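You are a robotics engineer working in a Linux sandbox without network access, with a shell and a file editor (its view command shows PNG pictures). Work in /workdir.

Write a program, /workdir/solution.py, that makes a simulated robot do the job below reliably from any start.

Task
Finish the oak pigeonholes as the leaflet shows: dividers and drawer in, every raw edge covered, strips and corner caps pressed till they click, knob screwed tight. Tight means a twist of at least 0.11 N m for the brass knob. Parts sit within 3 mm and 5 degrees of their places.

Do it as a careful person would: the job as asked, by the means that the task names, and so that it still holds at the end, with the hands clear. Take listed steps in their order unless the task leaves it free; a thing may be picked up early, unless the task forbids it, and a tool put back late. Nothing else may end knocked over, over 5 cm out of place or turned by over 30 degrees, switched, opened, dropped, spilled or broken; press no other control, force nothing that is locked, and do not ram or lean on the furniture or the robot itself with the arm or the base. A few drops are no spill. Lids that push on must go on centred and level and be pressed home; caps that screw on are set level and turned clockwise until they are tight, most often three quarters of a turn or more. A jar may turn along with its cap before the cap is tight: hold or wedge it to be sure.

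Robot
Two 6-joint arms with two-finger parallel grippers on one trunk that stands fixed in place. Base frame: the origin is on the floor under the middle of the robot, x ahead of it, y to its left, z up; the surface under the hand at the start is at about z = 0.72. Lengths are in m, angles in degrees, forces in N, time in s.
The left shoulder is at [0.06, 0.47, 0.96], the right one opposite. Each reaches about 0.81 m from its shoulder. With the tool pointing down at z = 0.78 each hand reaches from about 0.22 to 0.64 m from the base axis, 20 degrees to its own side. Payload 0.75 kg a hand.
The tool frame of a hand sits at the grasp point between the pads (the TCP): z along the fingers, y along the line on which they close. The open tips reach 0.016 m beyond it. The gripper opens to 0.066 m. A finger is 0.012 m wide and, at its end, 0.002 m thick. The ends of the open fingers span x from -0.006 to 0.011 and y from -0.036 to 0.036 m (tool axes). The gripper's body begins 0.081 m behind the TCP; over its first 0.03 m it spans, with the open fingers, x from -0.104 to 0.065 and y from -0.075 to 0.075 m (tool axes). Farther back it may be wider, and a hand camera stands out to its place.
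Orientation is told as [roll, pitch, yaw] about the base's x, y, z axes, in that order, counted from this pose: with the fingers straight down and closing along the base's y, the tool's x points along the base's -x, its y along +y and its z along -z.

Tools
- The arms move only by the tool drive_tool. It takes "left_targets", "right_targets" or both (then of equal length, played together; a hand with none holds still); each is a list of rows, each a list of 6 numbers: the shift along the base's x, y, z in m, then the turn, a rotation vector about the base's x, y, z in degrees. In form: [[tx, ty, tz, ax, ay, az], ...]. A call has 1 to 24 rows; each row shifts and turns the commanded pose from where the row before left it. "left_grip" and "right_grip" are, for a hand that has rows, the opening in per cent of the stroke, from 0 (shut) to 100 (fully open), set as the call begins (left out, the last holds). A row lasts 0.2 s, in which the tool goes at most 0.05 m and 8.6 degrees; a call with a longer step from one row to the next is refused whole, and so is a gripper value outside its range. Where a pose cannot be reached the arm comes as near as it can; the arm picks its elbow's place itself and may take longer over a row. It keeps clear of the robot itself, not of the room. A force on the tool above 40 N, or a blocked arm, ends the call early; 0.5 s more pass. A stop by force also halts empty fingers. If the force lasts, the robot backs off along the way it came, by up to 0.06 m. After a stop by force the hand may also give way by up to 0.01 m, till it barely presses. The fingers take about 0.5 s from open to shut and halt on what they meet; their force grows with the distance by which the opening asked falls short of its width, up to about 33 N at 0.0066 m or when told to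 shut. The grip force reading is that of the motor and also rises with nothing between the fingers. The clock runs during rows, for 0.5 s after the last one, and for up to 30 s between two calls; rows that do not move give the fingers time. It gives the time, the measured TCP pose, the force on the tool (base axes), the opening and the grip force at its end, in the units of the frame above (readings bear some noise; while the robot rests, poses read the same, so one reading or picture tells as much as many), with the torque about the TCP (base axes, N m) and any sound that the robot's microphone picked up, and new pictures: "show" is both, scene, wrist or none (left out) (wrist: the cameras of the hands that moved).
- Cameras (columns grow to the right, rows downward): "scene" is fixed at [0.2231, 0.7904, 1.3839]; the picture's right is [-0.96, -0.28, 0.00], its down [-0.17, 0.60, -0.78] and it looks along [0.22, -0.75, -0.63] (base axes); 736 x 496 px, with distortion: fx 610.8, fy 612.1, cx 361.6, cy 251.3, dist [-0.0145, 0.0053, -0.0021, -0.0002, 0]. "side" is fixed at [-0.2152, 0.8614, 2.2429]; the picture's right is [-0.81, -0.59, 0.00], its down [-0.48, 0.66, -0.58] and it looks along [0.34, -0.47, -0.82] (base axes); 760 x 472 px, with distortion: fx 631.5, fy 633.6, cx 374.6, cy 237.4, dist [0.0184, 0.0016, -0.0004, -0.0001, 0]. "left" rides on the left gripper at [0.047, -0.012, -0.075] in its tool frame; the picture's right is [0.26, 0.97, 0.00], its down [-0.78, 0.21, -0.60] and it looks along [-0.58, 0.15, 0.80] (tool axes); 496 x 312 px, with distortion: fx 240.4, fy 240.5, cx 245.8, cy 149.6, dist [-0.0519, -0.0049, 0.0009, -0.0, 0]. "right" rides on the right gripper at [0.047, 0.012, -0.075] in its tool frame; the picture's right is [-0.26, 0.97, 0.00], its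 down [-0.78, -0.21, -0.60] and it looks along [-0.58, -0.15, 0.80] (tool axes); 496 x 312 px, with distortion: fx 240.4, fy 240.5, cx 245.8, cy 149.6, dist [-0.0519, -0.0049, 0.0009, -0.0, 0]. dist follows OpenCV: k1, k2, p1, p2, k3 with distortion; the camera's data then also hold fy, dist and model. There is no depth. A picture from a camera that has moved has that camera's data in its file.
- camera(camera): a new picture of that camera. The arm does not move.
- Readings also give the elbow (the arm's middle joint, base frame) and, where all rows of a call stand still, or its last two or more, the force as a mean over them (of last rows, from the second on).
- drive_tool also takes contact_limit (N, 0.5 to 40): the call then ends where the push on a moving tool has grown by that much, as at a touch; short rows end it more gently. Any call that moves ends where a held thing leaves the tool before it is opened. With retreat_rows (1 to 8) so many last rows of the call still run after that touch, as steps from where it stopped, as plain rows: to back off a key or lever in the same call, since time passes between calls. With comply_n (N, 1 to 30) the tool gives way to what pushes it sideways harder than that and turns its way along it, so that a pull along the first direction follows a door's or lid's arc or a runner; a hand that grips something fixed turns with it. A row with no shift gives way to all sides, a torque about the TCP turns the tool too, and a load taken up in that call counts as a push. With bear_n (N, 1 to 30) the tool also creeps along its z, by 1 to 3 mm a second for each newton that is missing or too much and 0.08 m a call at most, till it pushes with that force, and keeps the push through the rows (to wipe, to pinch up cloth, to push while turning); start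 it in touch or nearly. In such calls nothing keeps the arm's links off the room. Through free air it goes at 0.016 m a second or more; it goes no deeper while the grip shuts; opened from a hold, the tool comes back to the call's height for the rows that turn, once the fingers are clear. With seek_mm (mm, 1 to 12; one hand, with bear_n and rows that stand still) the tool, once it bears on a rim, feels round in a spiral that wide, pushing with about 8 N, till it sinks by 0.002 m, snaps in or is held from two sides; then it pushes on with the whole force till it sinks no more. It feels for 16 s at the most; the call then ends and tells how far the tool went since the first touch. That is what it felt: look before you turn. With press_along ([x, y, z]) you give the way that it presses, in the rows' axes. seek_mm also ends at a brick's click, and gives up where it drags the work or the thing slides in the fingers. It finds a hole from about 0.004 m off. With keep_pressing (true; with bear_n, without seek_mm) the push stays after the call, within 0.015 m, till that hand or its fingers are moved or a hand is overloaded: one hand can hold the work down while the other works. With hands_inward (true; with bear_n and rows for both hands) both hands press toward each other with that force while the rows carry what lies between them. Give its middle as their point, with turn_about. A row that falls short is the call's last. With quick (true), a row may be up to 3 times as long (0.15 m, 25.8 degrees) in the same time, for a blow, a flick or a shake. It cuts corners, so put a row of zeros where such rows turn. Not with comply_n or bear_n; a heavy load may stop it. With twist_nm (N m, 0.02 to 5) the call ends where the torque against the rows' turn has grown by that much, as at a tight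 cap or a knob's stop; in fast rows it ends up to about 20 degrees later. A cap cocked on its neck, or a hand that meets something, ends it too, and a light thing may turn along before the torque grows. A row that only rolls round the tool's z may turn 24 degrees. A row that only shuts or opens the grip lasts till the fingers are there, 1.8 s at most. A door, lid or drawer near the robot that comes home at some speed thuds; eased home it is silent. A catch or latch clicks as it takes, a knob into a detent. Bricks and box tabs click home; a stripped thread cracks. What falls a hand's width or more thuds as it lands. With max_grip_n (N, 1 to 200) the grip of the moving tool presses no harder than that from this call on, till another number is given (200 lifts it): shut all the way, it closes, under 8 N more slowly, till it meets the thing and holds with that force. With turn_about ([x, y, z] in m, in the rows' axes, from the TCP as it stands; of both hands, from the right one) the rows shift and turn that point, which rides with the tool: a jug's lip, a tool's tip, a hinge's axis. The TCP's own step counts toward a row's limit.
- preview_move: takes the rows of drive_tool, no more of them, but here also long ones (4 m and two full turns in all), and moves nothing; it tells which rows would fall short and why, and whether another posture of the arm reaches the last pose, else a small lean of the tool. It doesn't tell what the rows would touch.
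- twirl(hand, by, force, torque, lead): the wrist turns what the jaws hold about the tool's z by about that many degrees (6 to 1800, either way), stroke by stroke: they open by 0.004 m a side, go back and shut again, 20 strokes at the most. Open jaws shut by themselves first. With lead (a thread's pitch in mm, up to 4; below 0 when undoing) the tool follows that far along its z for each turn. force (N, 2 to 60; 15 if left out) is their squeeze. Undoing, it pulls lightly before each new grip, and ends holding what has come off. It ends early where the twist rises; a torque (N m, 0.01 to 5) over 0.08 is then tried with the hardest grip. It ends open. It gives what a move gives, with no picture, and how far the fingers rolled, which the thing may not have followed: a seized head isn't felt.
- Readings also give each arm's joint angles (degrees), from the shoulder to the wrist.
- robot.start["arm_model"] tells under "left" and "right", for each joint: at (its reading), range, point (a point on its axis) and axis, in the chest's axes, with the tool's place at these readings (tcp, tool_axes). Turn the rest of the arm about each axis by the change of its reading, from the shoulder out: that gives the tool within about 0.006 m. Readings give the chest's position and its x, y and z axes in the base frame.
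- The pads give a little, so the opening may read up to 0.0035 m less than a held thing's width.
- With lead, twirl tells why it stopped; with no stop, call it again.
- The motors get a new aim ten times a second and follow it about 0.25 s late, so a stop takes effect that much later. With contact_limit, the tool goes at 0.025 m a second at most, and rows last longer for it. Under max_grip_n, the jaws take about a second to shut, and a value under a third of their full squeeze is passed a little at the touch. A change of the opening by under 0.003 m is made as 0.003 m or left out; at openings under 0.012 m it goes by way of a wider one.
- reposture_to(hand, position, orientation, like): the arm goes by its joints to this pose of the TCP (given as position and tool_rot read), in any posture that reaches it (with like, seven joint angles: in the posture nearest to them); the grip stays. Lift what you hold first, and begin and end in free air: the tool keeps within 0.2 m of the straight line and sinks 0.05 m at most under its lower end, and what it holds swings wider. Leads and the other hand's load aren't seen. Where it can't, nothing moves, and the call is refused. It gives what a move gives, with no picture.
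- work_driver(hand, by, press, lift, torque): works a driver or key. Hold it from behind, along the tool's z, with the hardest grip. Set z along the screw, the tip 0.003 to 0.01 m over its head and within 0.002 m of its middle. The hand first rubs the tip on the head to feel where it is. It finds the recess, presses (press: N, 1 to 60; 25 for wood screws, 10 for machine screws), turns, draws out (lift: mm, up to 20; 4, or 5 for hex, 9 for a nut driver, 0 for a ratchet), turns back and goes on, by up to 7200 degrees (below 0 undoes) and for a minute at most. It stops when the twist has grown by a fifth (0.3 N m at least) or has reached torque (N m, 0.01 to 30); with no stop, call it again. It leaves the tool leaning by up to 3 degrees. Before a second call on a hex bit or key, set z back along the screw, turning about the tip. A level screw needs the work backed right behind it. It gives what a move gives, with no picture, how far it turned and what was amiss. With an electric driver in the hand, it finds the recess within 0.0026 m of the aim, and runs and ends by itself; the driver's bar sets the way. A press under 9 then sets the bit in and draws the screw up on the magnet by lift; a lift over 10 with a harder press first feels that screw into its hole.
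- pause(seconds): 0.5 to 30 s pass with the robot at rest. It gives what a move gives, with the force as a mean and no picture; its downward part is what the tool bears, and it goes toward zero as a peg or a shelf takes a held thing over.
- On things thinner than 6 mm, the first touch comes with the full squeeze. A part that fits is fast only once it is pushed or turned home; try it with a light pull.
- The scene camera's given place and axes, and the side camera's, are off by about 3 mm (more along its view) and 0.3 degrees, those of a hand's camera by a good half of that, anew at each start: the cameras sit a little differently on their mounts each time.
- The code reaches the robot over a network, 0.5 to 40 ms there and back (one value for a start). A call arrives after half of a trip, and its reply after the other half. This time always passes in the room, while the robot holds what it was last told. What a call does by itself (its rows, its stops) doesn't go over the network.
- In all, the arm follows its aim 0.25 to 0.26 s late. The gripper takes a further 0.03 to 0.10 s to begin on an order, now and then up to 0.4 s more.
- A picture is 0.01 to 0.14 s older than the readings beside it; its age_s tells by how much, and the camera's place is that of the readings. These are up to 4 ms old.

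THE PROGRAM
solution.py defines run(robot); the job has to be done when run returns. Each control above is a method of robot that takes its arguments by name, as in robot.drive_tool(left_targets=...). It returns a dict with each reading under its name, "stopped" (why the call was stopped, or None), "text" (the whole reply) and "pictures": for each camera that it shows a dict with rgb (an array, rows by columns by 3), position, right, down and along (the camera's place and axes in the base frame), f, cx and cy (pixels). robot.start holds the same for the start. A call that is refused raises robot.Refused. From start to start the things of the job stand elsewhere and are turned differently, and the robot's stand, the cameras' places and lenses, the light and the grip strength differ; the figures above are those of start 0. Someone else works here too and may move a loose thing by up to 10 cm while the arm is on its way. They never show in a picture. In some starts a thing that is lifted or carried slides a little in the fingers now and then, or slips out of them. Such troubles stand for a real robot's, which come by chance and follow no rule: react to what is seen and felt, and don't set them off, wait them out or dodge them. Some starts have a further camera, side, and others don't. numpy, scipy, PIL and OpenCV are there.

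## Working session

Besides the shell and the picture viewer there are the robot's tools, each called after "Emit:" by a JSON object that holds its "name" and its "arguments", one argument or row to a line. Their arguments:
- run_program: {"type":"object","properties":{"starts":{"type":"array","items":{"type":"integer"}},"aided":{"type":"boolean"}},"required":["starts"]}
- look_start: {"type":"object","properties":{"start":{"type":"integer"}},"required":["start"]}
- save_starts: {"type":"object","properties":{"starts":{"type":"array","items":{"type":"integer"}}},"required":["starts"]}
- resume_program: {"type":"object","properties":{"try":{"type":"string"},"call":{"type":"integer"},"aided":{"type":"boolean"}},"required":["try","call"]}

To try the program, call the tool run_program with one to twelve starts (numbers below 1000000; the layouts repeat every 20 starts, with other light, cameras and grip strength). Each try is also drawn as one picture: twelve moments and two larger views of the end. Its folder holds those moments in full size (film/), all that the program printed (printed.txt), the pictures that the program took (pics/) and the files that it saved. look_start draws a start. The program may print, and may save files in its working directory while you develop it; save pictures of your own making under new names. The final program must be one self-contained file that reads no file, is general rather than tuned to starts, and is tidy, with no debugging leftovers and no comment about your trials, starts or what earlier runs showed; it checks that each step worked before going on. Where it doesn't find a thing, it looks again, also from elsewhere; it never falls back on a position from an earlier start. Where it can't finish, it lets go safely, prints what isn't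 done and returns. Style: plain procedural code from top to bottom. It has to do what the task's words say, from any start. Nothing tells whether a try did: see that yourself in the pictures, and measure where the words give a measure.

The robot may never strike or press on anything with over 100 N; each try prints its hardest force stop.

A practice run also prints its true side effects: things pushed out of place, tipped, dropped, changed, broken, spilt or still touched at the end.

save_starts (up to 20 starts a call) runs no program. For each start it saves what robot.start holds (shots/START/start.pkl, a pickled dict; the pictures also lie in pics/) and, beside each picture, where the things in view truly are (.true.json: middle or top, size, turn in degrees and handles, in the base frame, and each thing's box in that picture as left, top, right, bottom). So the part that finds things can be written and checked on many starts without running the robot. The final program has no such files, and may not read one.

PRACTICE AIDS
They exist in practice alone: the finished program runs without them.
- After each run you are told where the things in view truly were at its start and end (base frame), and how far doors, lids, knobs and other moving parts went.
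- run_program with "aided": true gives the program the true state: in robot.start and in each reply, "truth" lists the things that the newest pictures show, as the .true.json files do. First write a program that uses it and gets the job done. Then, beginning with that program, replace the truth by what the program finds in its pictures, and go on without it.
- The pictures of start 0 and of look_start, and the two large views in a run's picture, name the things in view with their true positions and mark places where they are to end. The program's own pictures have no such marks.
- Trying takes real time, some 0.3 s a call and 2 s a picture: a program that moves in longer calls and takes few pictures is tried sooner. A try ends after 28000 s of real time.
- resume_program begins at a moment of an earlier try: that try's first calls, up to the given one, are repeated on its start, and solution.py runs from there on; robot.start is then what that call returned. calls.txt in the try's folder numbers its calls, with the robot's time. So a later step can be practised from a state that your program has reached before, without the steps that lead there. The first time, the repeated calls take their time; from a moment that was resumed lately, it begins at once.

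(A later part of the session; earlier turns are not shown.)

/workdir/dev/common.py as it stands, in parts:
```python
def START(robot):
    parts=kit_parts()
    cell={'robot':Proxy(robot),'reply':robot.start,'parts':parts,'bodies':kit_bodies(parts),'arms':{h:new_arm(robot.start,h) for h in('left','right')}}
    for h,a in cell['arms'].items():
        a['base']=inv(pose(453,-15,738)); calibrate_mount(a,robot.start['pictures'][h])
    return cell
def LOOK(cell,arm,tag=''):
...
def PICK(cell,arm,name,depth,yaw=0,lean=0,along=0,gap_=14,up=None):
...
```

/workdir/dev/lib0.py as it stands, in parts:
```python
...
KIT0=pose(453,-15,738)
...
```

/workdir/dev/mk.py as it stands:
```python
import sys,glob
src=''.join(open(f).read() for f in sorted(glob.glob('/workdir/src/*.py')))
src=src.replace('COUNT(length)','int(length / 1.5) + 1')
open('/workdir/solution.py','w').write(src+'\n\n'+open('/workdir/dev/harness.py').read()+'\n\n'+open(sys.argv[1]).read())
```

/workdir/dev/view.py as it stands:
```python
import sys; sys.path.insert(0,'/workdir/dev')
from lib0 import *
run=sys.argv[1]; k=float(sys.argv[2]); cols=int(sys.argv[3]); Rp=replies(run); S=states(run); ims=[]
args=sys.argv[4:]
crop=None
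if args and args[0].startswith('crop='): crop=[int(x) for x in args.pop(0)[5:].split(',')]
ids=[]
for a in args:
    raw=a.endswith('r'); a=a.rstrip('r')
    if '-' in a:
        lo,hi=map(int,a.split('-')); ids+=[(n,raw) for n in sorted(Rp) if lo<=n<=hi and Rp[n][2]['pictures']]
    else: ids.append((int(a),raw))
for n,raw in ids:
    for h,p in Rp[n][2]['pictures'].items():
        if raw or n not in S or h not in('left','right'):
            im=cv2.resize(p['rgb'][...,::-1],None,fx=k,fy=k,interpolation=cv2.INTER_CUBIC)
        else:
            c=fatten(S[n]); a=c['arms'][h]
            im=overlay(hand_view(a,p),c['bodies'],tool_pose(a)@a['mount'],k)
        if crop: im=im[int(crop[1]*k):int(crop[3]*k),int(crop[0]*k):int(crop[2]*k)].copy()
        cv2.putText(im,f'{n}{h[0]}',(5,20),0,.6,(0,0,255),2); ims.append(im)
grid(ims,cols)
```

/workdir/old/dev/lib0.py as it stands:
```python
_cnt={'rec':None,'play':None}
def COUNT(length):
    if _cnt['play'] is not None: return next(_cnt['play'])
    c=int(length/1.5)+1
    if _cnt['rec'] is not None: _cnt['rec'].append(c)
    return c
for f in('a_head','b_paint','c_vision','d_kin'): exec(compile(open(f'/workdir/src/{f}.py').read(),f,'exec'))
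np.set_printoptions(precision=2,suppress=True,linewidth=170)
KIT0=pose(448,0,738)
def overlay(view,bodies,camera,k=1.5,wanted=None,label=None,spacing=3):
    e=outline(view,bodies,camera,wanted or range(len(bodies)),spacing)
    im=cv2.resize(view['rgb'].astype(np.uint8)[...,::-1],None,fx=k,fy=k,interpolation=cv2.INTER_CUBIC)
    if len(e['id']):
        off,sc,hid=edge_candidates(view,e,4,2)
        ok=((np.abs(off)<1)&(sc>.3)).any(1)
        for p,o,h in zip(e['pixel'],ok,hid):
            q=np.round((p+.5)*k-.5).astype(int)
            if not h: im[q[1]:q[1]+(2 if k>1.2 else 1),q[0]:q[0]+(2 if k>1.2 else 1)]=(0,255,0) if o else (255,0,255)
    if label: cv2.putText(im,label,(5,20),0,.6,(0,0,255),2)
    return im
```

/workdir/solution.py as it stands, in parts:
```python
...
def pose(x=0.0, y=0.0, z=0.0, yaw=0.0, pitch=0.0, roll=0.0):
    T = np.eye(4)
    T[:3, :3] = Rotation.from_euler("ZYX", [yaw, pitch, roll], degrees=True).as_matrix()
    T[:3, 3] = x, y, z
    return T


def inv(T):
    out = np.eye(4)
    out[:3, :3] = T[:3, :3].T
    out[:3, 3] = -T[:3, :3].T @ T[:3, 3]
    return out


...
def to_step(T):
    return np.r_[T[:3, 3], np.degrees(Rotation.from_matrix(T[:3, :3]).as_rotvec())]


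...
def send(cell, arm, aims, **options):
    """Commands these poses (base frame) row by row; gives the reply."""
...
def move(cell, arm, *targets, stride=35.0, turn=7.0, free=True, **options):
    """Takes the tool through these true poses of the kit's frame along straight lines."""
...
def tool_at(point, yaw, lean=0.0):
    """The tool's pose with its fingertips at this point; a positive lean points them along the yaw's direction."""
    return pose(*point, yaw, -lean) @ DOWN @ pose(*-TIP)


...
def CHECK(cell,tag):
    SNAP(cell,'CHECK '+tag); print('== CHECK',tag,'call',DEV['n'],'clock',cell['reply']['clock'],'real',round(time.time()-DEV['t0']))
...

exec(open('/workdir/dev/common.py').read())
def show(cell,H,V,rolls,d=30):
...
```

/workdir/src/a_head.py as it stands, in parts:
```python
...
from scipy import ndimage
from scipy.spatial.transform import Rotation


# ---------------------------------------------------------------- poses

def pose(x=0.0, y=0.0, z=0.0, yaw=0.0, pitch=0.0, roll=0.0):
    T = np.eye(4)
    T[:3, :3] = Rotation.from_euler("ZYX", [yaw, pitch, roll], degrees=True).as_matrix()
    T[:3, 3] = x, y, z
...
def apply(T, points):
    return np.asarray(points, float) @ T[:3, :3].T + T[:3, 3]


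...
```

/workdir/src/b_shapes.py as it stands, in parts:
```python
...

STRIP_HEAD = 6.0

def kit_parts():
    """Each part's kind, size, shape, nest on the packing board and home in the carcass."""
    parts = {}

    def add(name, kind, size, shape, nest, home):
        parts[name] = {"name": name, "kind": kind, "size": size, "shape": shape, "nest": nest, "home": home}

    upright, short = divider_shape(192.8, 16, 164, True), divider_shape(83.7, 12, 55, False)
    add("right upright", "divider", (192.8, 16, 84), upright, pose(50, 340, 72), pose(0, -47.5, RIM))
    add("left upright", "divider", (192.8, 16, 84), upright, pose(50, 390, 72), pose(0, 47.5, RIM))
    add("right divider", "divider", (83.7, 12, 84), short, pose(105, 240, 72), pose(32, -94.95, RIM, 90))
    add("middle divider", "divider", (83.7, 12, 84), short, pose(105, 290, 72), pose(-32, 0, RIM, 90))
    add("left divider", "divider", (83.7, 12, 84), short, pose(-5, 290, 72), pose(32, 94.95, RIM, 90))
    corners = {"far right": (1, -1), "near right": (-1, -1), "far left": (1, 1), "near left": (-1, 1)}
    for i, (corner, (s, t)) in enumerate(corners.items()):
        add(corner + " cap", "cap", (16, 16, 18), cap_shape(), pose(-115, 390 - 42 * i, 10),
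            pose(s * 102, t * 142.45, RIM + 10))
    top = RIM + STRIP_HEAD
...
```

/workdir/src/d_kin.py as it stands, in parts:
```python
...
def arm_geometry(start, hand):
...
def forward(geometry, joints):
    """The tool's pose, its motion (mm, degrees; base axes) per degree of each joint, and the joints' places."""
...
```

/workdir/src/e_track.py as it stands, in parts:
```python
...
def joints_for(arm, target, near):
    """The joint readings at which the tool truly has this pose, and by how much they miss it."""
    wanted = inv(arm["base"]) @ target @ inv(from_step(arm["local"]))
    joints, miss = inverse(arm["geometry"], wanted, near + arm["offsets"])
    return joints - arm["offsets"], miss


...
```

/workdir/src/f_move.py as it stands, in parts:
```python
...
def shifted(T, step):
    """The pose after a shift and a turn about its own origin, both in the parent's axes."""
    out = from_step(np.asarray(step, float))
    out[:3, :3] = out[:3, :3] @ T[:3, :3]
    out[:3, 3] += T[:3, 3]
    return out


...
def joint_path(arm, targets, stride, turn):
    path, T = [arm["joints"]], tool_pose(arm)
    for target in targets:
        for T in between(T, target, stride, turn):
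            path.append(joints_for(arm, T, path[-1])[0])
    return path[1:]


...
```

```bash
cd /workdir; sed -i 's/STRIP_HEAD = 6.0/STRIP_HEAD = 8.0/' src/b_shapes.py
cat > tmp/e2.py <<'E'
exec(open('/workdir/dev/common.py').read())
def foot(cell,A,name):
    return to_step(inv(cell['parts'][name]['home']@pose(z=0))@cell['bodies'][name][1]@pose(z=-84))
def run(robot):
    cell=START(robot); L,R=cell['arms']['left'],cell['arms']['right']
    move(cell,R,tool_at((-80,-260,200),0)); LOOK(cell,R)
    move(cell,L,tool_at((-80,300,200),0)); LOOK(cell,L)
    move(cell,L,tool_at((-60,200,160),-45)); LOOK(cell,L)
    move(cell,R,tool_at((-110,-110,150),55,25)); LOOK(cell,R)
    name='left upright'; H=cell['parts'][name]['home']
    G=PICK(cell,L,name,30,along=-30*0,up=190)
    def at(x,y,z,roll=0,pitch=0,yaw=0): return H@pose(x,y,z,yaw,pitch,roll)@pose(z=84)@inv(L['grasp'])
    move(cell,L,at(0,0,40)); LOOK(cell,L); LOOK(cell,R)
    CHECK(cell,'held')
    def rep(t): print('>>',t,foot(cell,L,name),cell['reply']['left_force'],cell['reply']['clock'])
    for k,(x,y) in enumerate([(0,0),(0,0),(1.5,0),(0,1.5),(-1.5,-1.5)]):
        move(cell,L,at(x,y,25)); LOOK(cell,L); LOOK(cell,R)
        move(cell,L,at(x,y,3),stride=6); rep('hover')
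        move(cell,L,at(x,y,-3),stride=3,free=False); rep('touch'); LOOK(cell,R)
        if foot(cell,L,name)[2]>-1.5:
            r=send(cell,L,[L['aim']]*3,bear_n=6,seek_mm=3,press_along=[0,0,-1]); rep('seek'); LOOK(cell,R)
        else:
            move(cell,L,at(0,0,-20),stride=5,free=False); rep('deeper')
        move(cell,L,at(0,0,25),stride=12)
    LOOK(cell,L); LOOK(cell,R)
    CHECK(cell,'end')
E
python3 dev/mk.py tmp/e2.py
```

```text
(no output)
```

Emit:
{"name": "run_program", "arguments": {
  "starts": [3]
}}

```text
start 3: the program ran to its end; ended at 110 s after 65 calls; force stops 0; side effects: ph upright0 is still touched; picture: runs/008_start3/film.png
truly, at the start (base frame, m): upright divider middle [0.503, 0.375, 0.768], turned -90.0 degrees; upright divider middle [0.503, 0.325, 0.768], turned -90.0 degrees; short divider middle [0.558, 0.275, 0.768], turned 0.0 degrees; short divider middle [0.448, 0.275, 0.768], turned 0.0 degrees; short divider middle [0.558, 0.225, 0.768], turned 0.0 degrees; little drawer middle [0.443, 0.21, 0.784], turned 0.0 degrees; corner cap middle [0.338, 0.375, 0.739], turned -90.0 degrees; corner cap middle [0.338, 0.333, 0.739], turned -90.0 degrees; corner cap middle [0.338, 0.291, 0.739], turned -90.0 degrees; corner cap middle [0.338, 0.249, 0.739], turned -90.0 degrees; long edge strip middle [0.448, -0.22, 0.747], turned 0.0 degrees; medium edge strip middle [0.398, -0.298, 0.747], turned -90.0 degrees; medium edge strip middle [0.398, -0.376, 0.747], turned -90.0 degrees; long edge strip middle [0.448, -0.259, 0.747], turned 0.0 degrees; medium edge strip middle [0.398, -0.337, 0.747], turned -90.0 degrees; medium edge strip middle [0.398, -0.415, 0.747], turned -90.0 degrees
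truly, at the end (base frame, m): upright divider middle [0.406, 0.086, 0.839], turned -92.0 degrees; upright divider middle [0.503, 0.325, 0.768], turned -90.0 degrees; short divider middle [0.558, 0.275, 0.768], turned 0.0 degrees; short divider middle [0.448, 0.275, 0.768], turned 0.0 degrees; short divider middle [0.558, 0.225, 0.768], turned 0.0 degrees; little drawer middle [0.443, 0.21, 0.784], turned 0.0 degrees; corner cap middle [0.338, 0.375, 0.739], turned -90.0 degrees; corner cap middle [0.338, 0.333, 0.739], turned -90.0 degrees; corner cap middle [0.338, 0.291, 0.739], turned -90.0 degrees; corner cap middle [0.338, 0.249, 0.739], turned -90.0 degrees; long edge strip middle [0.448, -0.22, 0.747], turned 0.0 degrees; medium edge strip middle [0.398, -0.298, 0.747], turned -90.0 degrees; medium edge strip middle [0.398, -0.376, 0.747], turned -90.0 degrees; long edge strip middle [0.448, -0.259, 0.747], turned 0.0 degrees; medium edge strip middle [0.398, -0.337, 0.747], turned -90.0 degrees; medium edge strip middle [0.398, -0.415, 0.747], turned -90.0 degrees
 0.06 -0.03 -0.02  0.01  0.01 -0.  ] 0.9 515
   46 move left [-4.52  0.66 -4.78  1.02  0.82 -0.22] None
>> deeper [ -5.5    1.91 -24.73   1.02   0.82  -0.22] [4.3, -6.3, -2.4] 77.1
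   47 move left [-38.72  49.54 -75.35  15.69  14.24   0.91] None
   48 move left [-38.93  45.04 -75.73  15.34  13.76  -0.17] None
   49 hand left [-0.98  0.44 -0.44 -0.01 -0.04  0.03] 0.33 101
   in hand [ 0.65  0.02  1.02 -0.46  0.55 -0.72] 0.05 14 [0.73 0.5  0.64 0.98 1.11 0.32]
   50 hand right [-0.04  0.04 -0.1   0.01  0.03 -0.01] 0.85 517
   51 move left [-14.13   3.12 -19.19   3.26   2.87  -0.83] None
>> hover [-17.55   8.6  -15.87   3.26   2.87  -0.83] [-2.1, 2.6, 0.3] 86.6
   52 move left [ -6.5    1.03 -16.82   1.53   1.41  -0.37] None
>> touch [ -8.19   4.4  -19.71   1.53   1.41  -0.37] [-1.3, 0.9, -3.4] 88.9
   53 hand right [-0.15 -0.01  0.02 -0.04  0.02  0.01] 0.89 502
   54 move left [-3.3  -1.19 -4.26  0.52  0.62 -0.32] None
>> deeper [ -4.05  -0.55 -24.23   0.52   0.62  -0.32] [3.2, -2.9, -0.5] 91.1
  * 55 drive_tool ['left hand out of reach, approached as far as the arm can: row 5 (row 5: joint 2 at its end (1 is at the shoulder); short by 0.006 m and 3.0 degrees)']
   55 move left [-30.11  48.45 -78.52  14.07  12.42   1.24] None
  * 56 drive_tool ['left hand out of reach, approached as far as the arm can: row 4 (row 4: joint 2 at its end (1 is at the shoulder); short by 0.008 m and 2.0 degrees)']
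   56 move left [-36.15  57.13 -81.31  16.28  14.63   0.73] None
   57 hand left [-0.74  0.11 -0.11  0.01 -0.03  0.07] 0.34 62
   in hand [-0.08  0.65 -0.12  0.13  0.26 -0.66] 0.1 28 [0.71 0.32 0.71 0.58 1.15 0.3 ]
   58 hand right [-0.38 -0.03 -0.06 -0.01  0.03  0.  ] 0.86 516
   59 move left [-29.09   1.69 -25.69   3.9    3.73  -1.99] None
>> hover [-34.98   5.02 -22.23   3.9    3.73  -1.99] [3.7, -4.2, -2.3] 100.3
   60 move left [-12.78   7.78 -24.05   4.26   3.29  -0.28] None
>> touch [-18.22  11.41 -26.61   4.26   3.29  -0.28] [-2.1, 3.9, -0.2] 103.7
   61 hand right [ 0.05  0.05  0.   -0.01  0.04  0.01] 0.87 487
   62 move left [ -7.76   0.56 -11.63   1.93   1.4   -0.65] None
>> deeper [ -9.43   2.92 -31.51   1.93   1.4   -0.65] [6.7, -8.7, -1.9] 106.3
   63 move left [-42.26  52.39 -80.8   16.89  15.     0.35] None
   64 hand left [-0.49  0.17 -0.04  0.   -0.06 -0.  ] 0.19 34
   in hand [0.29 0.62 0.54 0.11 2.13 0.14] 0.1 29 [0.78 0.3  0.6  0.55 1.15 0.37]
   65 hand right [-0.18  0.01 -0.01  0.01  0.01 -0.01] 0.86 520
== CHECK end call 65 clock 110.3 real 147
```

```bash
cd /workdir; cat runs/008*/printed.txt; python3 dev/view.py 008 0.7 5 1-200
```

```text
   1 move right [-1.4  1.1 -1.7 -0.4  0.   0. ] None
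   2 hand right [-0.27  3.36  0.33  1.88 -1.13  1.17] 0.84 531
   3 move left [ 0.5  0.1 -2.4  0.2  0.3 -0. ] None
   4 hand left [-1.42  0.6  -1.66  0.48 -0.22 -1.56] 0.97 676
   5 move left [ 0.24  1.12  0.97  0.15 -0.06  0.32] None
   6 hand left [ 0.04 -0.35  0.23 -0.1  -0.25  0.05] 0.94 977
   7 move right [ 0.43 -1.12 -2.07 -0.26  0.51  0.03] None
   8 hand right [-1.4   0.92  0.2  -0.1   0.25  0.36] 0.89 644
   9 move left [-0.39 -0.14 -0.61 -0.18 -0.17 -0.19] None
   10 move left [-0.21  1.02  0.03  0.11 -0.08  0.04] None
   11 hand left [ 0.91 -0.46  0.3   0.03  0.15  0.12] 0.98 390
   12 move left [ 0.31 -0.78  0.46 -0.01  0.27  0.17] None
   13 move left [-0.87 -0.28  0.11 -0.06 -0.15 -0.33] None
   14 hand left [-0.01  0.21  0.15 -0.01  0.04  0.03] 0.84 349
grip 15.2 28.6 [-1.03 -0.46 -0.96 -0.02 -0.05 -0.33]
grasp [   2.36    0.44  -15.16   -0.52 -179.95    0.04]
   16 hand left [ 0.08 -0.12 -0.17  0.01 -0.04 -0.04] 0.98 119
   in hand [-0.21  0.32  0.27 -0.57 -0.29  0.09] 0.82 219 [0.14 0.17 0.2  0.32 0.16 0.06]
   17 move left [-1.27  0.19 -2.26 -0.03  0.5  -0.06] None
   18 hand left [-0.03  0.13  0.05 -0.02  0.02 -0.04] 0.98 175
   in hand [-0.04 -0.02 -0.03  0.12 -0.27  0.04] 0.75 204 [0.16 0.28 0.21 0.51 0.18 0.07]
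   19 move left [-0.25 -0.09 -0.17  0.05  0.05 -0.12] None
   20 hand left [ 0.21  0.05 -0.36 -0.03  0.1   0.02] 0.98 323
   in hand [ 0.   -0.13  0.02  0.24 -0.1   0.05] 0.67 182 [0.2  0.35 0.25 0.64 0.26 0.08]
   21 move left [-13.12  10.85  -9.97  -2.8   -2.51  -0.03] None
   22 hand left [-0.03 -0.05 -0.42  0.01 -0.08 -0.01] 0.91 482
   in hand [ 0.01  0.04 -0.06 -0.08  0.32 -0.01] 0.71 196 [0.15 0.2  0.21 0.37 0.18 0.06]
   23 hand right [-0.09 -0.3  -0.07  0.02  0.07  0.03] 0.89 543
== CHECK held call 23 clock 31.8 real 30
   24 move left [-31.12  59.42 -63.52  15.9   13.72   2.05] None
   25 hand left [-1.27  0.07 -0.73  0.03  0.03 -0.01] 0.56 186
   in hand [ 0.47  0.69  0.29 -0.1  -0.43 -0.64] 0.11 26 [0.51 0.25 0.71 0.45 0.48 0.24]
   26 hand right [-0.37  0.07  0.16 -0.02 -0.05  0.07] 0.88 522
   27 move left [-18.35   4.1  -26.     3.89   3.25  -1.52] None
>> hover [-22.18   8.89 -22.59   3.89   3.25  -1.52] [6.7, -7.3, -1.3] 39.4
   28 move left [ -8.82   3.33 -21.42   2.86   2.2   -0.38] None
>> touch [-11.46   6.79 -24.19   2.86   2.2   -0.38] [2.8, -2.8, -1.6] 42.1
   29 hand right [-0.    0.06  0.08  0.02  0.04  0.03] 0.89 490
   30 move left [-7.1   1.05 -9.06  1.84  1.51 -0.66] None
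>> deeper [ -8.9    3.31 -28.93   1.84   1.51  -0.66] [0.4, -1.0, -2.6] 44.5
   31 move left [-36.96  48.96 -70.96  15.41  13.79   0.74] None
   32 move left [-36.55  50.47 -70.1   15.36  13.69   0.66] None
   33 hand left [-0.46  0.13 -0.22  0.06 -0.03 -0.02] 0.46 176
   in hand [-0.19  0.17 -0.25  0.89 -0.69 -0.65] 0.08 22 [0.64 0.24 0.61 0.42 0.95 0.29]
   34 hand right [-0.38  0.22 -0.01 -0.05  0.03 -0.  ] 0.85 522
  * 35 drive_tool ['left hand out of reach, approached as far as the arm can: row 15 (row 15: joint 2 at its end (1 is at the shoulder); short by 0.011 m and 2.0 degrees)']
   35 move left [-30.23  15.84 -56.45   8.79   8.02  -1.07] None
>> hover [-39.7   26.46 -51.63   8.79   8.02  -1.07] [4.0, -0.1, 11.8] 53.9
   36 move left [-12.63   5.73 -29.36   3.57   3.15  -1.19] None
>> touch [-16.37  10.11 -31.98   3.57   3.15  -1.19] [6.0, -6.6, -1.9] 58.9
   37 hand right [-0.11  0.09 -0.08  0.    0.01  0.03] 0.87 496
   38 move left [-10.04   2.53 -23.39   2.35   2.28  -1.05] None
>> deeper [-12.75   5.42 -43.18   2.35   2.28  -1.05] [8.5, -9.0, -2.5] 61.6
   39 move left [-35.52  49.02 -73.11  14.78  13.46   0.58] None
  * 40 drive_tool ['left hand out of reach, approached as far as the arm can: row 1 (row 1: joint 2 at its end (1 is at the shoulder); short by 0.016 m and 3.0 degrees)']
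   40 move left [-37.22  51.33 -73.64  15.33  13.72   0.87] None
   41 hand left [-0.82  0.1  -0.22  0.06 -0.    0.05] 0.41 147
   in hand [-0.16 -0.45 -0.01 -0.93 -0.83 -0.14] 0.06 16 [0.63 0.52 0.69 0.98 1.05 0.24]
   42 hand right [-0.33 -0.03  0.01  0.02  0.01  0.  ] 0.85 527
   43 move left [-20.14  12.53 -42.87   5.29   4.83  -1.12] None
>> hover [-24.36  18.97 -39.13   5.29   4.83  -1.12] [8.8, -8.7, -3.3] 70.8
   44 move left [-7.87  1.49 -5.98  1.03  1.11 -0.49] None
>> touch [-7.7   2.76 -8.91  1.03  1.11 -0.49] [5.1, -6.7, -1.8] 74.7
   45 hand right [ 0.06 -0.03 -0.02  0.01  0.01 -0.  ] 0.9 515
   46 move left [-4.52  0.66 -4.78  1.02  0.82 -0.22] None
>> deeper [ -5.5    1.91 -24.73   1.02   0.82  -0.22] [4.3, -6.3, -2.4] 77.1
   47 move left [-38.72  49.54 -75.35  15.69  14.24   0.91] None
   48 move left [-38.93  45.04 -75.73  15.34  13.76  -0.17] None
   49 hand left [-0.98  0.44 -0.44 -0.01 -0.04  0.03] 0.33 101
   in hand [ 0.65  0.02  1.02 -0.46  0.55 -0.72] 0.05 14 [0.73 0.5  0.64 0.98 1.11 0.32]
   50 hand right [-0.04  0.04 -0.1   0.01  0.03 -0.01] 0.85 517
   51 move left [-14.13   3.12 -19.19   3.26   2.87  -0.83] None
>> hover [-17.55   8.6  -15.87   3.26   2.87  -0.83] [-2.1, 2.6, 0.3] 86.6
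   52 move left [ -6.5    1.03 -16.82   1.53   1.41  -0.37] None
>> touch [ -8.19   4.4  -19.71   1.53   1.41  -0.37] [-1.3, 0.9, -3.4] 88.9
   53 hand right [-0.15 -0.01  0.02 -0.04  0.02  0.01] 0.89 502
   54 move left [-3.3  -1.19 -4.26  0.52  0.62 -0.32] None
>> deeper [ -4.05  -0.55 -24.23   0.52   0.62  -0.32] [3.2, -2.9, -0.5] 91.1
  * 55 drive_tool ['left hand out of reach, approached as far as the arm can: row 5 (row 5: joint 2 at its end (1 is at the shoulder); short by 0.006 m and 3.0 degrees)']
   55 move left [-30.11  48.45 -78.52  14.07  12.42   1.24] None
  * 56 drive_tool ['left hand out of reach, approached as far as the arm can: row 4 (row 4: joint 2 at its end (1 is at the shoulder); short by 0.008 m and 2.0 degrees)']
   56 move left [-36.15  57.13 -81.31  16.28  14.63   0.73] None
   57 hand left [-0.74  0.11 -0.11  0.01 -0.03  0.07] 0.34 62
   in hand [-0.08  0.65 -0.12  0.13  0.26 -0.66] 0.1 28 [0.71 0.32 0.71 0.58 1.15 0.3 ]
   58 hand right [-0.38 -0.03 -0.06 -0.01  0.03  0.  ] 0.86 516
   59 move left [-29.09   1.69 -25.69   3.9    3.73  -1.99] None
>> hover [-34.98   5.02 -22.23   3.9    3.73  -1.99] [3.7, -4.2, -2.3] 100.3
   60 move left [-12.78   7.78 -24.05   4.26   3.29  -0.28] None
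>> touch [-18.22  11.41 -26.61   4.26   3.29  -0.28] [-2.1, 3.9, -0.2] 103.7
   61 hand right [ 0.05  0.05  0.   -0.01  0.04  0.01] 0.87 487
   62 move left [ -7.76   0.56 -11.63   1.93   1.4   -0.65] None
>> deeper [ -9.43   2.92 -31.51   1.93   1.4   -0.65] [6.7, -8.7, -1.9] 106.3
   63 move left [-42.26  52.39 -80.8   16.89  15.     0.35] None
   64 hand left [-0.49  0.17 -0.04  0.   -0.06 -0.  ] 0.19 34
   in hand [0.29 0.62 0.54 0.11 2.13 0.14] 0.1 29 [0.78 0.3  0.6  0.55 1.15 0.37]
   65 hand right [-0.18  0.01 -0.01  0.01  0.01 -0.01] 0.86 520
== CHECK end call 65 clock 110.3 real 147
```

View /workdir/tmp/m.png

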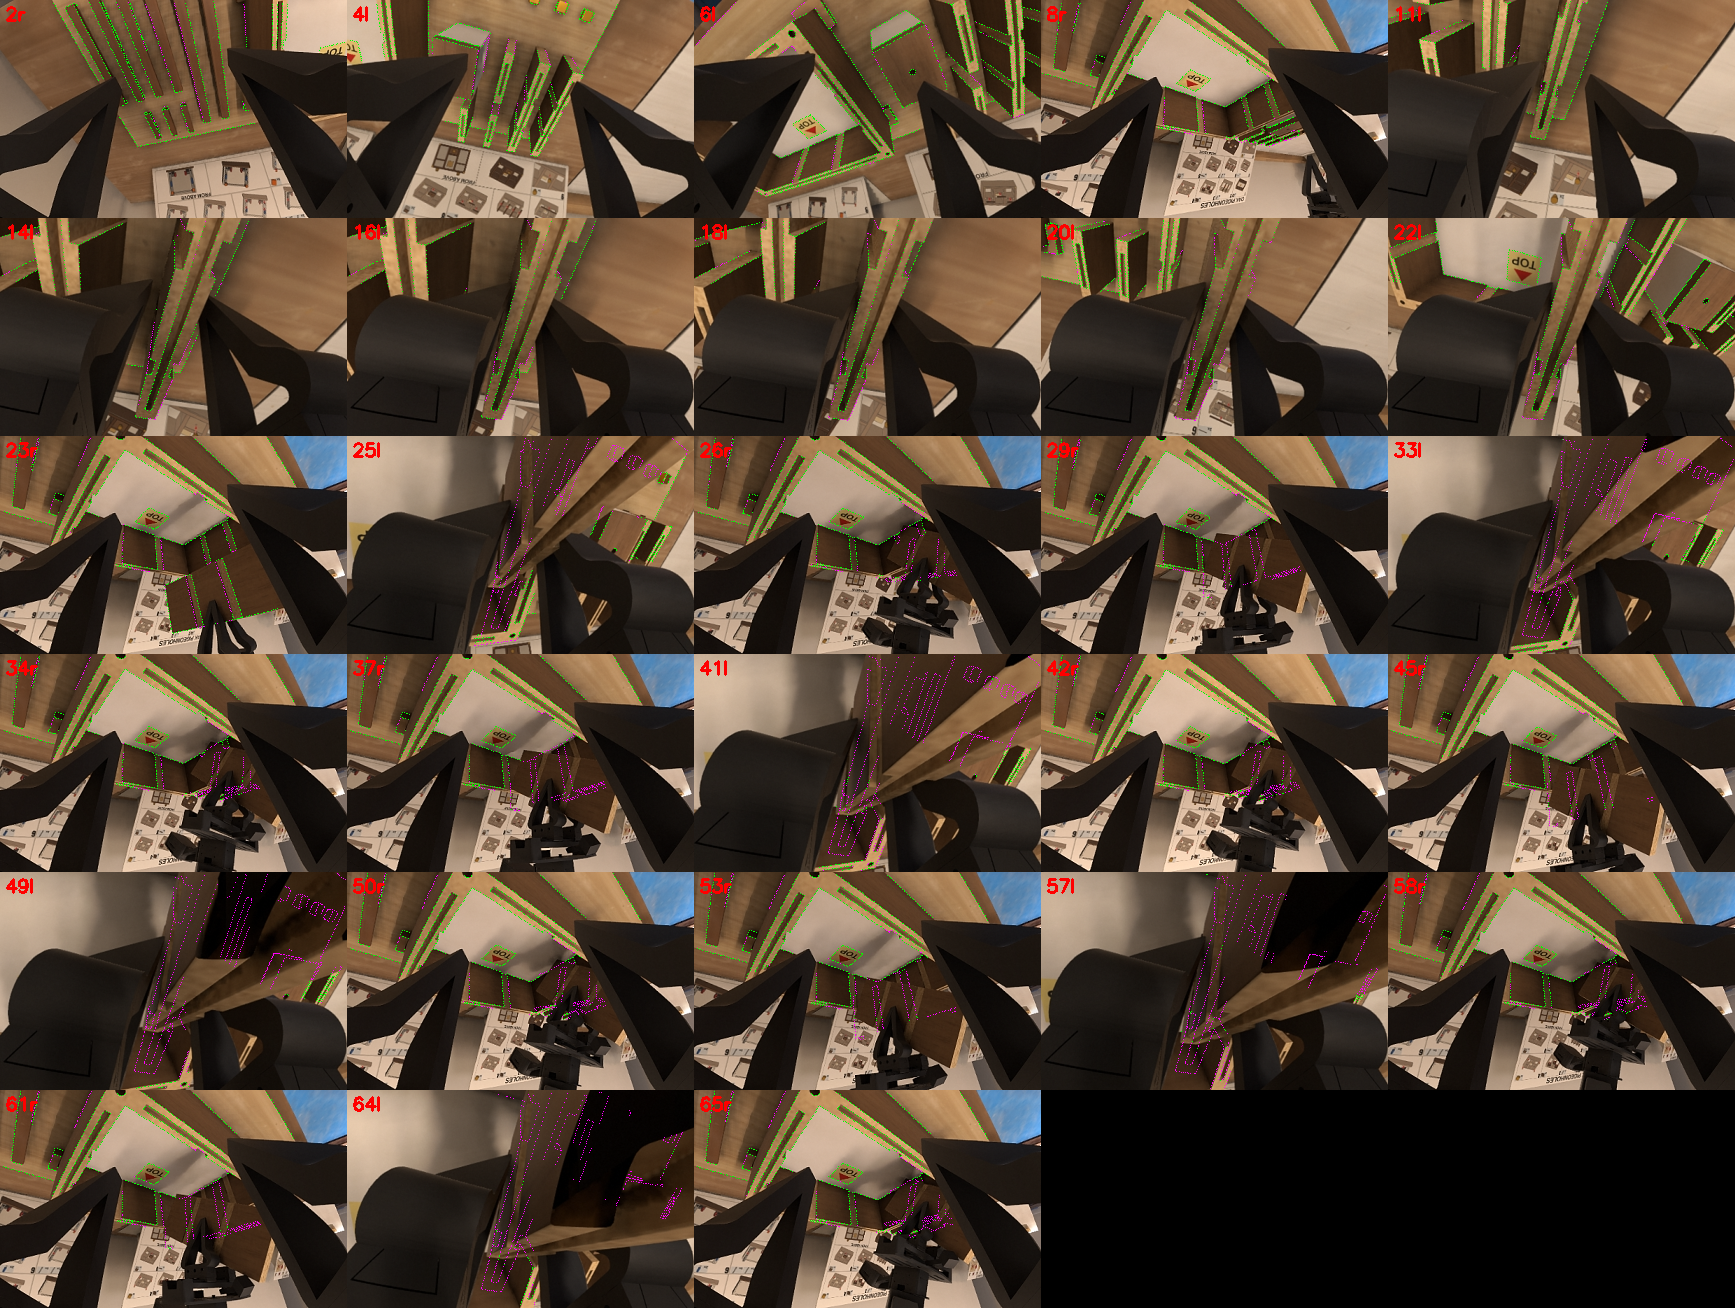

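```bash
cd /workdir; cat > tmp/reach.py <<'E'
import sys; sys.path.insert(0,'/workdir/dev')
from lib0 import *
st=pickle.load(open('shots/3/start.pkl','rb'))
parts=kit_parts()
def wrist(h,T):
    G=arm_geometry(st,h); T0,_,pts=forward(G,G['at'])
    S=np.array([60,470*(1 if h=='left' else -1),960.])
    return np.linalg.norm(apply(KIT0@T,[0,0,-200])-S)
G=arm_geometry(st,'left')
for e in(16.5,25,30,35,40,45,50):
    T=forward(G,np.array([0,30,e,0,60,0]))[0]; print(e,round(wrist('left',inv(KIT0)@T),1),end='; ')
print()
for n,p in parts.items():
    depth={'divider':30,'cap':8,'strip':6,'drawer':20,'knob':10}[p['kind']]
    rise={'divider':84+15,'cap':25,'strip':25,'drawer':105,'knob':25}[p['kind']]
    for h in('left','right'):
        out=[]
        for what,P,r in(('nest',p['nest'],100),('home',p['home'],rise)):
            best=[]
            for yaw in((0,180,90,-90) if p['kind'] in('cap','knob') and what=='home' else (0,180) if what=='home' else (0,)):
                ds=[max(wrist(h,shifted(P@tool_at((0,0,-depth),yaw,l),[0,0,z,0,0,0])) for z in(0,r)) for l in(0,10,20,30,40)]
                best.append((min(ds),yaw,ds))
            _,yaw,ds=min(best); out.append(f"{what} yaw{yaw:4d} "+' '.join(f'{d:4.0f}' for d in ds))
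            if what=='home': ok=min(ds)<615
        if ok: print(f'{n:22s}{h:6s}',' | '.join(out))
E
python3 tmp/reach.py
```

```text
16.5 605.0; 25 601.3; 30 597.6; 35 592.7; 40 586.7; 45 579.6; 50 571.4; 
right upright         left   nest yaw   0  489  454  418  384  351 | home yaw   0  681  659  638  618  600
right upright         right  nest yaw   0  922  904  887  871  857 | home yaw   0  589  563  538  515  493
left upright          left   nest yaw   0  476  440  404  368  333 | home yaw   0  610  585  561  539  518
left upright          right  nest yaw   0  965  948  932  917  903 | home yaw   0  658  635  613  593  574
right divider         right  nest yaw   0  868  846  825  806  788 | home yaw   0  580  556  533  511  492
middle divider        left   nest yaw   0  555  521  486  452  420 | home yaw 180  626  597  567  539  513
middle divider        right  nest yaw   0  908  888  868  849  833 | home yaw   0  603  574  546  518  493
left divider          left   nest yaw   0  458  425  393  360  330 | home yaw 180  599  574  550  527  506
left divider          right  nest yaw   0  852  835  819  804  791 | home yaw   0  714  685  656  628  602
far right cap         right  nest yaw   0  896  884  874  865  858 | home yaw   0  599  567  536  507  480
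near right cap        left   nest yaw   0  327  295  262  231  204 | home yaw -90  704  670  636  604  574
near right cap        right  nest yaw   0  856  844  834  824  817 | home yaw  90  444  417  391  367  346
far left cap          left   nest yaw   0  347  317  287  258  234 | home yaw   0  615  584  554  526  500
near left cap         left   nest yaw   0  370  342  314  289  268 | home yaw -90  465  438  410  385  362
near left cap         right  nest yaw   0  778  765  753  743  735 | home yaw  90  677  643  610  578  549
far strip             left   nest yaw   0  800  782  765  750  737 | home yaw 180  704  678  653  630  609
far strip             right  nest yaw   0  476  445  414  385  359 | home yaw   0  684  659  634  612  592
near strip            left   nest yaw   0  834  817  800  786  773 | home yaw 180  579  547  516  486  459
near strip            right  nest yaw   0  457  424  392  361  333 | home yaw   0  554  523  492  463  436
left wall strip       left   nest yaw   0  847  832  818  806  796 | home yaw   0  535  508  481  455  433
left upright strip    left   nest yaw   0  882  868  855  843  834 | home yaw   0  601  576  552  530  511
left upright strip    right  nest yaw   0  381  347  312  279  248 | home yaw   0  650  627  605  585  568
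right upright strip   left   nest yaw   0  918  905  892  881  872 | home yaw   0  673  651  630  611  595
right upright strip   right  nest yaw   0  369  334  298  263  230 | home yaw   0  579  554  529  506  486
right wall strip      right  nest yaw   0  361  325  288  251  216 | home yaw   0  517  488  460  433  409
left divider strip    left   nest yaw   0  926  905  886  868  853 | home yaw 180  590  565  541  519  499
left divider strip    right  nest yaw   0  545  510  474  440  409 | home yaw   0  706  677  648  621  596
middle divider strip  left   nest yaw   0  958  939  920  903  888 | home yaw 180  617  588  558  531  506
middle divider strip  right  nest yaw   0  534  498  462  427  394 | home yaw   0  594  565  537  510  486
right divider strip   right  nest yaw   0  525  489  452  416  383 | home yaw   0  570  546  524  503  484
drawer                left   nest yaw   0  494  465  435  405  377 | home yaw   0  614  584  553  523  495
drawer                right  nest yaw   0  799  781  764  748  733 | home yaw 180  590  561  531  502  474
knob                  left   nest yaw   0  411  385  361  338  319 | home yaw -90  602  571  541  512  485
knob                  right  nest yaw   0  725  711  698  687  678 | home yaw  90  578  548  518  490  464
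```

```bash
cd /workdir; python3 - <<'E'
s=open('/workdir/src/f_move.py').read()
s=s.replace('''            path.append(joints_for(arm, T, path[-1])[0])
''','''            joints, miss = joints_for(arm, T, path[-1])
            low, high = arm["geometry"]["range"].T
            if miss > 0.1 or joints[2] < 22 or np.any(joints < low + 2) or np.any(joints > high - 2):
                raise Trouble(f"the {arm['hand']} arm can't reach {np.round(target[:3, 3])}")
            path.append(joints)
''')
open('/workdir/src/f_move.py','w').write(s)
s=open('/workdir/src/a_head.py').read()
s=s.replace('''Rotation


# ----''','''Rotation


class Trouble(Exception):
    """A step did not work."""


# ----''',1)
open('/workdir/src/a_head.py','w').write(s)
s=open('/workdir/tmp/e2.py').read()
s=s.replace("G=PICK(cell,L,name,30,along=-30*0,up=190)","G=PICK(cell,L,name,30,lean=15,up=190)").replace("tool_at((-110,-110,150),55,25)","tool_at((-110,-90,150),45,15)")
open('/workdir/tmp/e2.py','w').write(s)
E
python3 dev/mk.py tmp/e2.py
```

```text
(no output)
```

Emit:
{"name": "run_program", "arguments": {
  "starts": [3]
}}

```text
start 3: the program crashed; ended at 104 s after 49 calls; force stops 0; side effects: ph upright0 is still touched; picture: runs/009_start3/film.png
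truly, at the start (base frame, m): upright divider middle [0.503, 0.375, 0.768], turned -90.0 degrees; upright divider middle [0.503, 0.325, 0.768], turned -90.0 degrees; short divider middle [0.558, 0.275, 0.768], turned 0.0 degrees; short divider middle [0.448, 0.275, 0.768], turned 0.0 degrees; short divider middle [0.558, 0.225, 0.768], turned 0.0 degrees; little drawer middle [0.443, 0.21, 0.784], turned 0.0 degrees; corner cap middle [0.338, 0.375, 0.739], turned -90.0 degrees; corner cap middle [0.338, 0.333, 0.739], turned -90.0 degrees; corner cap middle [0.338, 0.291, 0.739], turned -90.0 degrees; corner cap middle [0.338, 0.249, 0.739], turned -90.0 degrees; long edge strip middle [0.448, -0.22, 0.747], turned 0.0 degrees; medium edge strip middle [0.398, -0.298, 0.747], turned -90.0 degrees; medium edge strip middle [0.398, -0.376, 0.747], turned -90.0 degrees; long edge strip middle [0.448, -0.259, 0.747], turned 0.0 degrees; medium edge strip middle [0.398, -0.337, 0.747], turned -90.0 degrees; medium edge strip middle [0.398, -0.415, 0.747], turned -90.0 degrees
truly, at the end (base frame, m): upright divider middle [0.452, 0.033, 0.851], turned -90.0 degrees; upright divider middle [0.503, 0.325, 0.768], turned -90.0 degrees; short divider middle [0.558, 0.275, 0.768], turned 0.0 degrees; short divider middle [0.448, 0.275, 0.768], turned 0.0 degrees; short divider middle [0.558, 0.225, 0.768], turned 0.0 degrees; little drawer middle [0.443, 0.21, 0.784], turned 0.0 degrees; corner cap middle [0.338, 0.375, 0.739], turned -90.0 degrees; corner cap middle [0.338, 0.333, 0.739], turned -90.0 degrees; corner cap middle [0.338, 0.291, 0.739], turned -90.0 degrees; corner cap middle [0.338, 0.249, 0.739], turned -90.0 degrees; long edge strip middle [0.448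, -0.22, 0.747], turned 0.0 degrees; medium edge strip middle [0.398, -0.298, 0.747], turned -90.0 degrees; medium edge strip middle [0.398, -0.376, 0.747], turned -90.0 degrees; long edge strip middle [0.448, -0.259, 0.747], turned 0.0 degrees; medium edge strip middle [0.398, -0.337, 0.747], turned -90.0 degrees; medium edge strip middle [0.398, -0.415, 0.747], turned -90.0 degrees
0.08 -0.01 -0.12 -0.05  0.03 -0.04] 0.31 178
   in hand [ 0.02 -0.05  0.79 -0.67 -5.45 -0.35] 0.73 196 [0.15 0.16 0.24 0.28 0.15 0.09]
   35 hand right [ 0.14  0.08  0.08 -0.04  0.02 -0.02] 0.24 177
   36 move left [ 6.24  6.57  7.17  0.26 -0.59  0.97] None
>> hover [ 6.96  6.89 10.17  0.26 -0.59  0.97] [-9.7, 12.2, -11.2] 63.8
   37 move left [ 7.56  6.91  6.27  0.06 -0.69  0.97] None
>> touch [ 8.4   7.    3.27  0.06 -0.69  0.97] [-0.1, 1.3, -0.8] 65.7
   38 hand right [ 1.48 -0.42 -0.36  0.06 -0.09 -0.13] 0.33 240
  * 39 drive_tool ['the left tool went since the first touch: [0.0008, 0.0012, -0.0035]']
>> seek [11.97  4.6  -2.72 -2.3  -2.    0.63] [3.7, -1.6, 5.8] 85.3
   40 hand right [-0.15  0.45  0.4  -0.07  0.01 -0.01] 0.28 205
   41 move left [ -5.86   1.78 -25.32   1.68   2.5    0.59] None
   42 move left [ -4.66  -2.23 -10.1    1.08   1.27  -0.71] None
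   43 hand left [-0.19 -0.42 -2.78  0.29 -0.2   0.09] 0.39 249
   in hand [-1.03  0.04 -0.08 -0.42 -6.89 -0.73] 0.78 218 [0.13 0.17 0.22 0.32 0.17 0.08]
   44 hand right [ 1.14 -0.11 -0.09  0.1  -0.03 -0.2 ] 0.36 273
   45 move left [-3.87 -5.88 16.78 -1.48 -1.51 -0.96] None
>> hover [-0.53 -7.68 19.79 -1.48 -1.51 -0.96] [-7.3, 7.9, -2.9] 93.8
   46 move left [-0.29 -4.24  8.45 -1.24 -0.61  0.26] None
>> touch [ 1.96 -5.76  5.46 -1.24 -0.61  0.26] [-2.5, 2.0, 0.4] 96.1
   47 hand right [ 1.17 -0.12 -0.08  0.11 -0.03 -0.23] 0.38 274
  * 48 drive_tool ['the left tool went since the first touch: [-0.002, 0.002, -0.0054]', 'stopped in row 3 (left hand): it sank and bears again, or is held from two sides; the commanded pose is now the measured one']
>> seek [  5.12  -0.18 -19.99  -0.83  -0.52   0.88] [-7.0, 9.4, -2.9] 103.5
   49 hand right [ 1.41 -0.09 -0.13  0.15 -0.06 -0.23] 0.38 273
Traceback (most recent call last):
  File "solution.py", line 799, in run
    move(cell,L,at(0,0,25),stride=12)
    ~~~~^^^^^^^^^^^^^^^^^^^^^^^^^^^^^
  File "solution.py", line 714, in move
    aims = aims_along(arm, joint_path(arm, targets, stride, turn))
                           ~~~~~~~~~~^^^^^^^^^^^^^^^^^^^^^^^^^^^^
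  File "solution.py", line 707, in joint_path
    raise Trouble(f"the {arm['hand']} arm can't reach {np.round(target[:3, 3])}")
<run_path>.Trouble: the left arm can't reach [  1.  47. 185.]
```

```bash
cd /workdir; head -75 runs/009*/printed.txt | tail -55; python3 dev/view.py 009 0.7 5 20-200
```

```text
   in hand [-0.06  0.01  0.1  -0.11 -0.24  0.03] 0.74 186 [0.22 0.2  0.22 0.35 0.17 0.12]
   19 move left [-0.11  0.1   0.06 -0.08  0.09 -0.26] None
   20 hand left [ 0.14  0.15 -0.1  -0.03  0.03 -0.01] 0.97 279
   in hand [-0.12 -0.02  0.09  0.04 -0.1   0.04] 0.58 147 [0.29 0.26 0.29 0.46 0.22 0.14]
   21 move left [-0.77 -2.66 -0.02  0.09 -0.29 -0.14] None
   22 hand left [-0.15  0.06 -0.21  0.03 -0.06 -0.13] 0.96 744
   in hand [ 0.17  0.03 -0.11 -0.11  0.18  0.01] 0.76 192 [0.21 0.34 0.22 0.58 0.19 0.18]
   23 hand right [-0.1   0.08 -0.04  0.01 -0.   -0.  ] 0.91 708
== CHECK held call 23 clock 31.4 real 29
   24 move left [ 0.34 -0.   -4.3   0.27  0.23 -0.07] None
   25 hand left [ 0.09  0.03 -0.07  0.04 -0.05  0.04] 0.95 622
   in hand [ 0.03 -0.04  0.01  0.07  0.04 -0.03] 0.76 192 [0.21 0.33 0.22 0.57 0.18 0.18]
   26 hand right [-0.06  0.04 -0.04  0.01  0.02 -0.02] 0.92 689
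   27 move left [-0.44  0.63 -0.09 -0.1   0.3  -0.14] None
>> hover [-0.8   0.5   2.9  -0.1   0.3  -0.14] [6.8, -9.6, -2.2] 36.1
   28 move left [ 0.97  1.23  3.48 -0.2  -0.19  0.35] None
>> touch [ 1.2   1.    0.49 -0.2  -0.19  0.35] [0.1, 0.5, 0.0] 37.3
   29 hand right [-0.01  0.07 -0.02  0.    0.02 -0.02] 0.94 679
  * 30 drive_tool ['the left tool went since the first touch: [0.0003, 0.0018, -0.0038]']
>> seek [  3.2    0.59 -19.55  -1.25  -1.2    0.26] [-3.8, 3.5, 4.0] 56.9
   31 hand right [-0.83 -0.58 -0.45 -0.02  0.12  0.06] 0.93 668
   32 move left [ -6.21   4.43 -32.89   1.78   2.49   0.37] None
   33 move left [  0.3    5.15 -13.86   2.15   1.27   0.05] None
   34 hand left [ 0.08 -0.01 -0.12 -0.05  0.03 -0.04] 0.31 178
   in hand [ 0.02 -0.05  0.79 -0.67 -5.45 -0.35] 0.73 196 [0.15 0.16 0.24 0.28 0.15 0.09]
   35 hand right [ 0.14  0.08  0.08 -0.04  0.02 -0.02] 0.24 177
   36 move left [ 6.24  6.57  7.17  0.26 -0.59  0.97] None
>> hover [ 6.96  6.89 10.17  0.26 -0.59  0.97] [-9.7, 12.2, -11.2] 63.8
   37 move left [ 7.56  6.91  6.27  0.06 -0.69  0.97] None
>> touch [ 8.4   7.    3.27  0.06 -0.69  0.97] [-0.1, 1.3, -0.8] 65.7
   38 hand right [ 1.48 -0.42 -0.36  0.06 -0.09 -0.13] 0.33 240
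  * 39 drive_tool ['the left tool went since the first touch: [0.0008, 0.0012, -0.0035]']
>> seek [11.97  4.6  -2.72 -2.3  -2.    0.63] [3.7, -1.6, 5.8] 85.3
   40 hand right [-0.15  0.45  0.4  -0.07  0.01 -0.01] 0.28 205
   41 move left [ -5.86   1.78 -25.32   1.68   2.5    0.59] None
   42 move left [ -4.66  -2.23 -10.1    1.08   1.27  -0.71] None
   43 hand left [-0.19 -0.42 -2.78  0.29 -0.2   0.09] 0.39 249
   in hand [-1.03  0.04 -0.08 -0.42 -6.89 -0.73] 0.78 218 [0.13 0.17 0.22 0.32 0.17 0.08]
   44 hand right [ 1.14 -0.11 -0.09  0.1  -0.03 -0.2 ] 0.36 273
   45 move left [-3.87 -5.88 16.78 -1.48 -1.51 -0.96] None
>> hover [-0.53 -7.68 19.79 -1.48 -1.51 -0.96] [-7.3, 7.9, -2.9] 93.8
   46 move left [-0.29 -4.24  8.45 -1.24 -0.61  0.26] None
>> touch [ 1.96 -5.76  5.46 -1.24 -0.61  0.26] [-2.5, 2.0, 0.4] 96.1
   47 hand right [ 1.17 -0.12 -0.08  0.11 -0.03 -0.23] 0.38 274
  * 48 drive_tool ['the left tool went since the first touch: [-0.002, 0.002, -0.0054]', 'stopped in row 3 (left hand): it sank and bears again, or is held from two sides; the commanded pose is now the measured one']
>> seek [  5.12  -0.18 -19.99  -0.83  -0.52   0.88] [-7.0, 9.4, -2.9] 103.5
   49 hand right [ 1.41 -0.09 -0.13  0.15 -0.06 -0.23] 0.38 273
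Traceback (most recent call last):
  File "solution.py", line 799, in run
    move(cell,L,at(0,0,25),stride=12)
    ~~~~^^^^^^^^^^^^^^^^^^^^^^^^^^^^^
```

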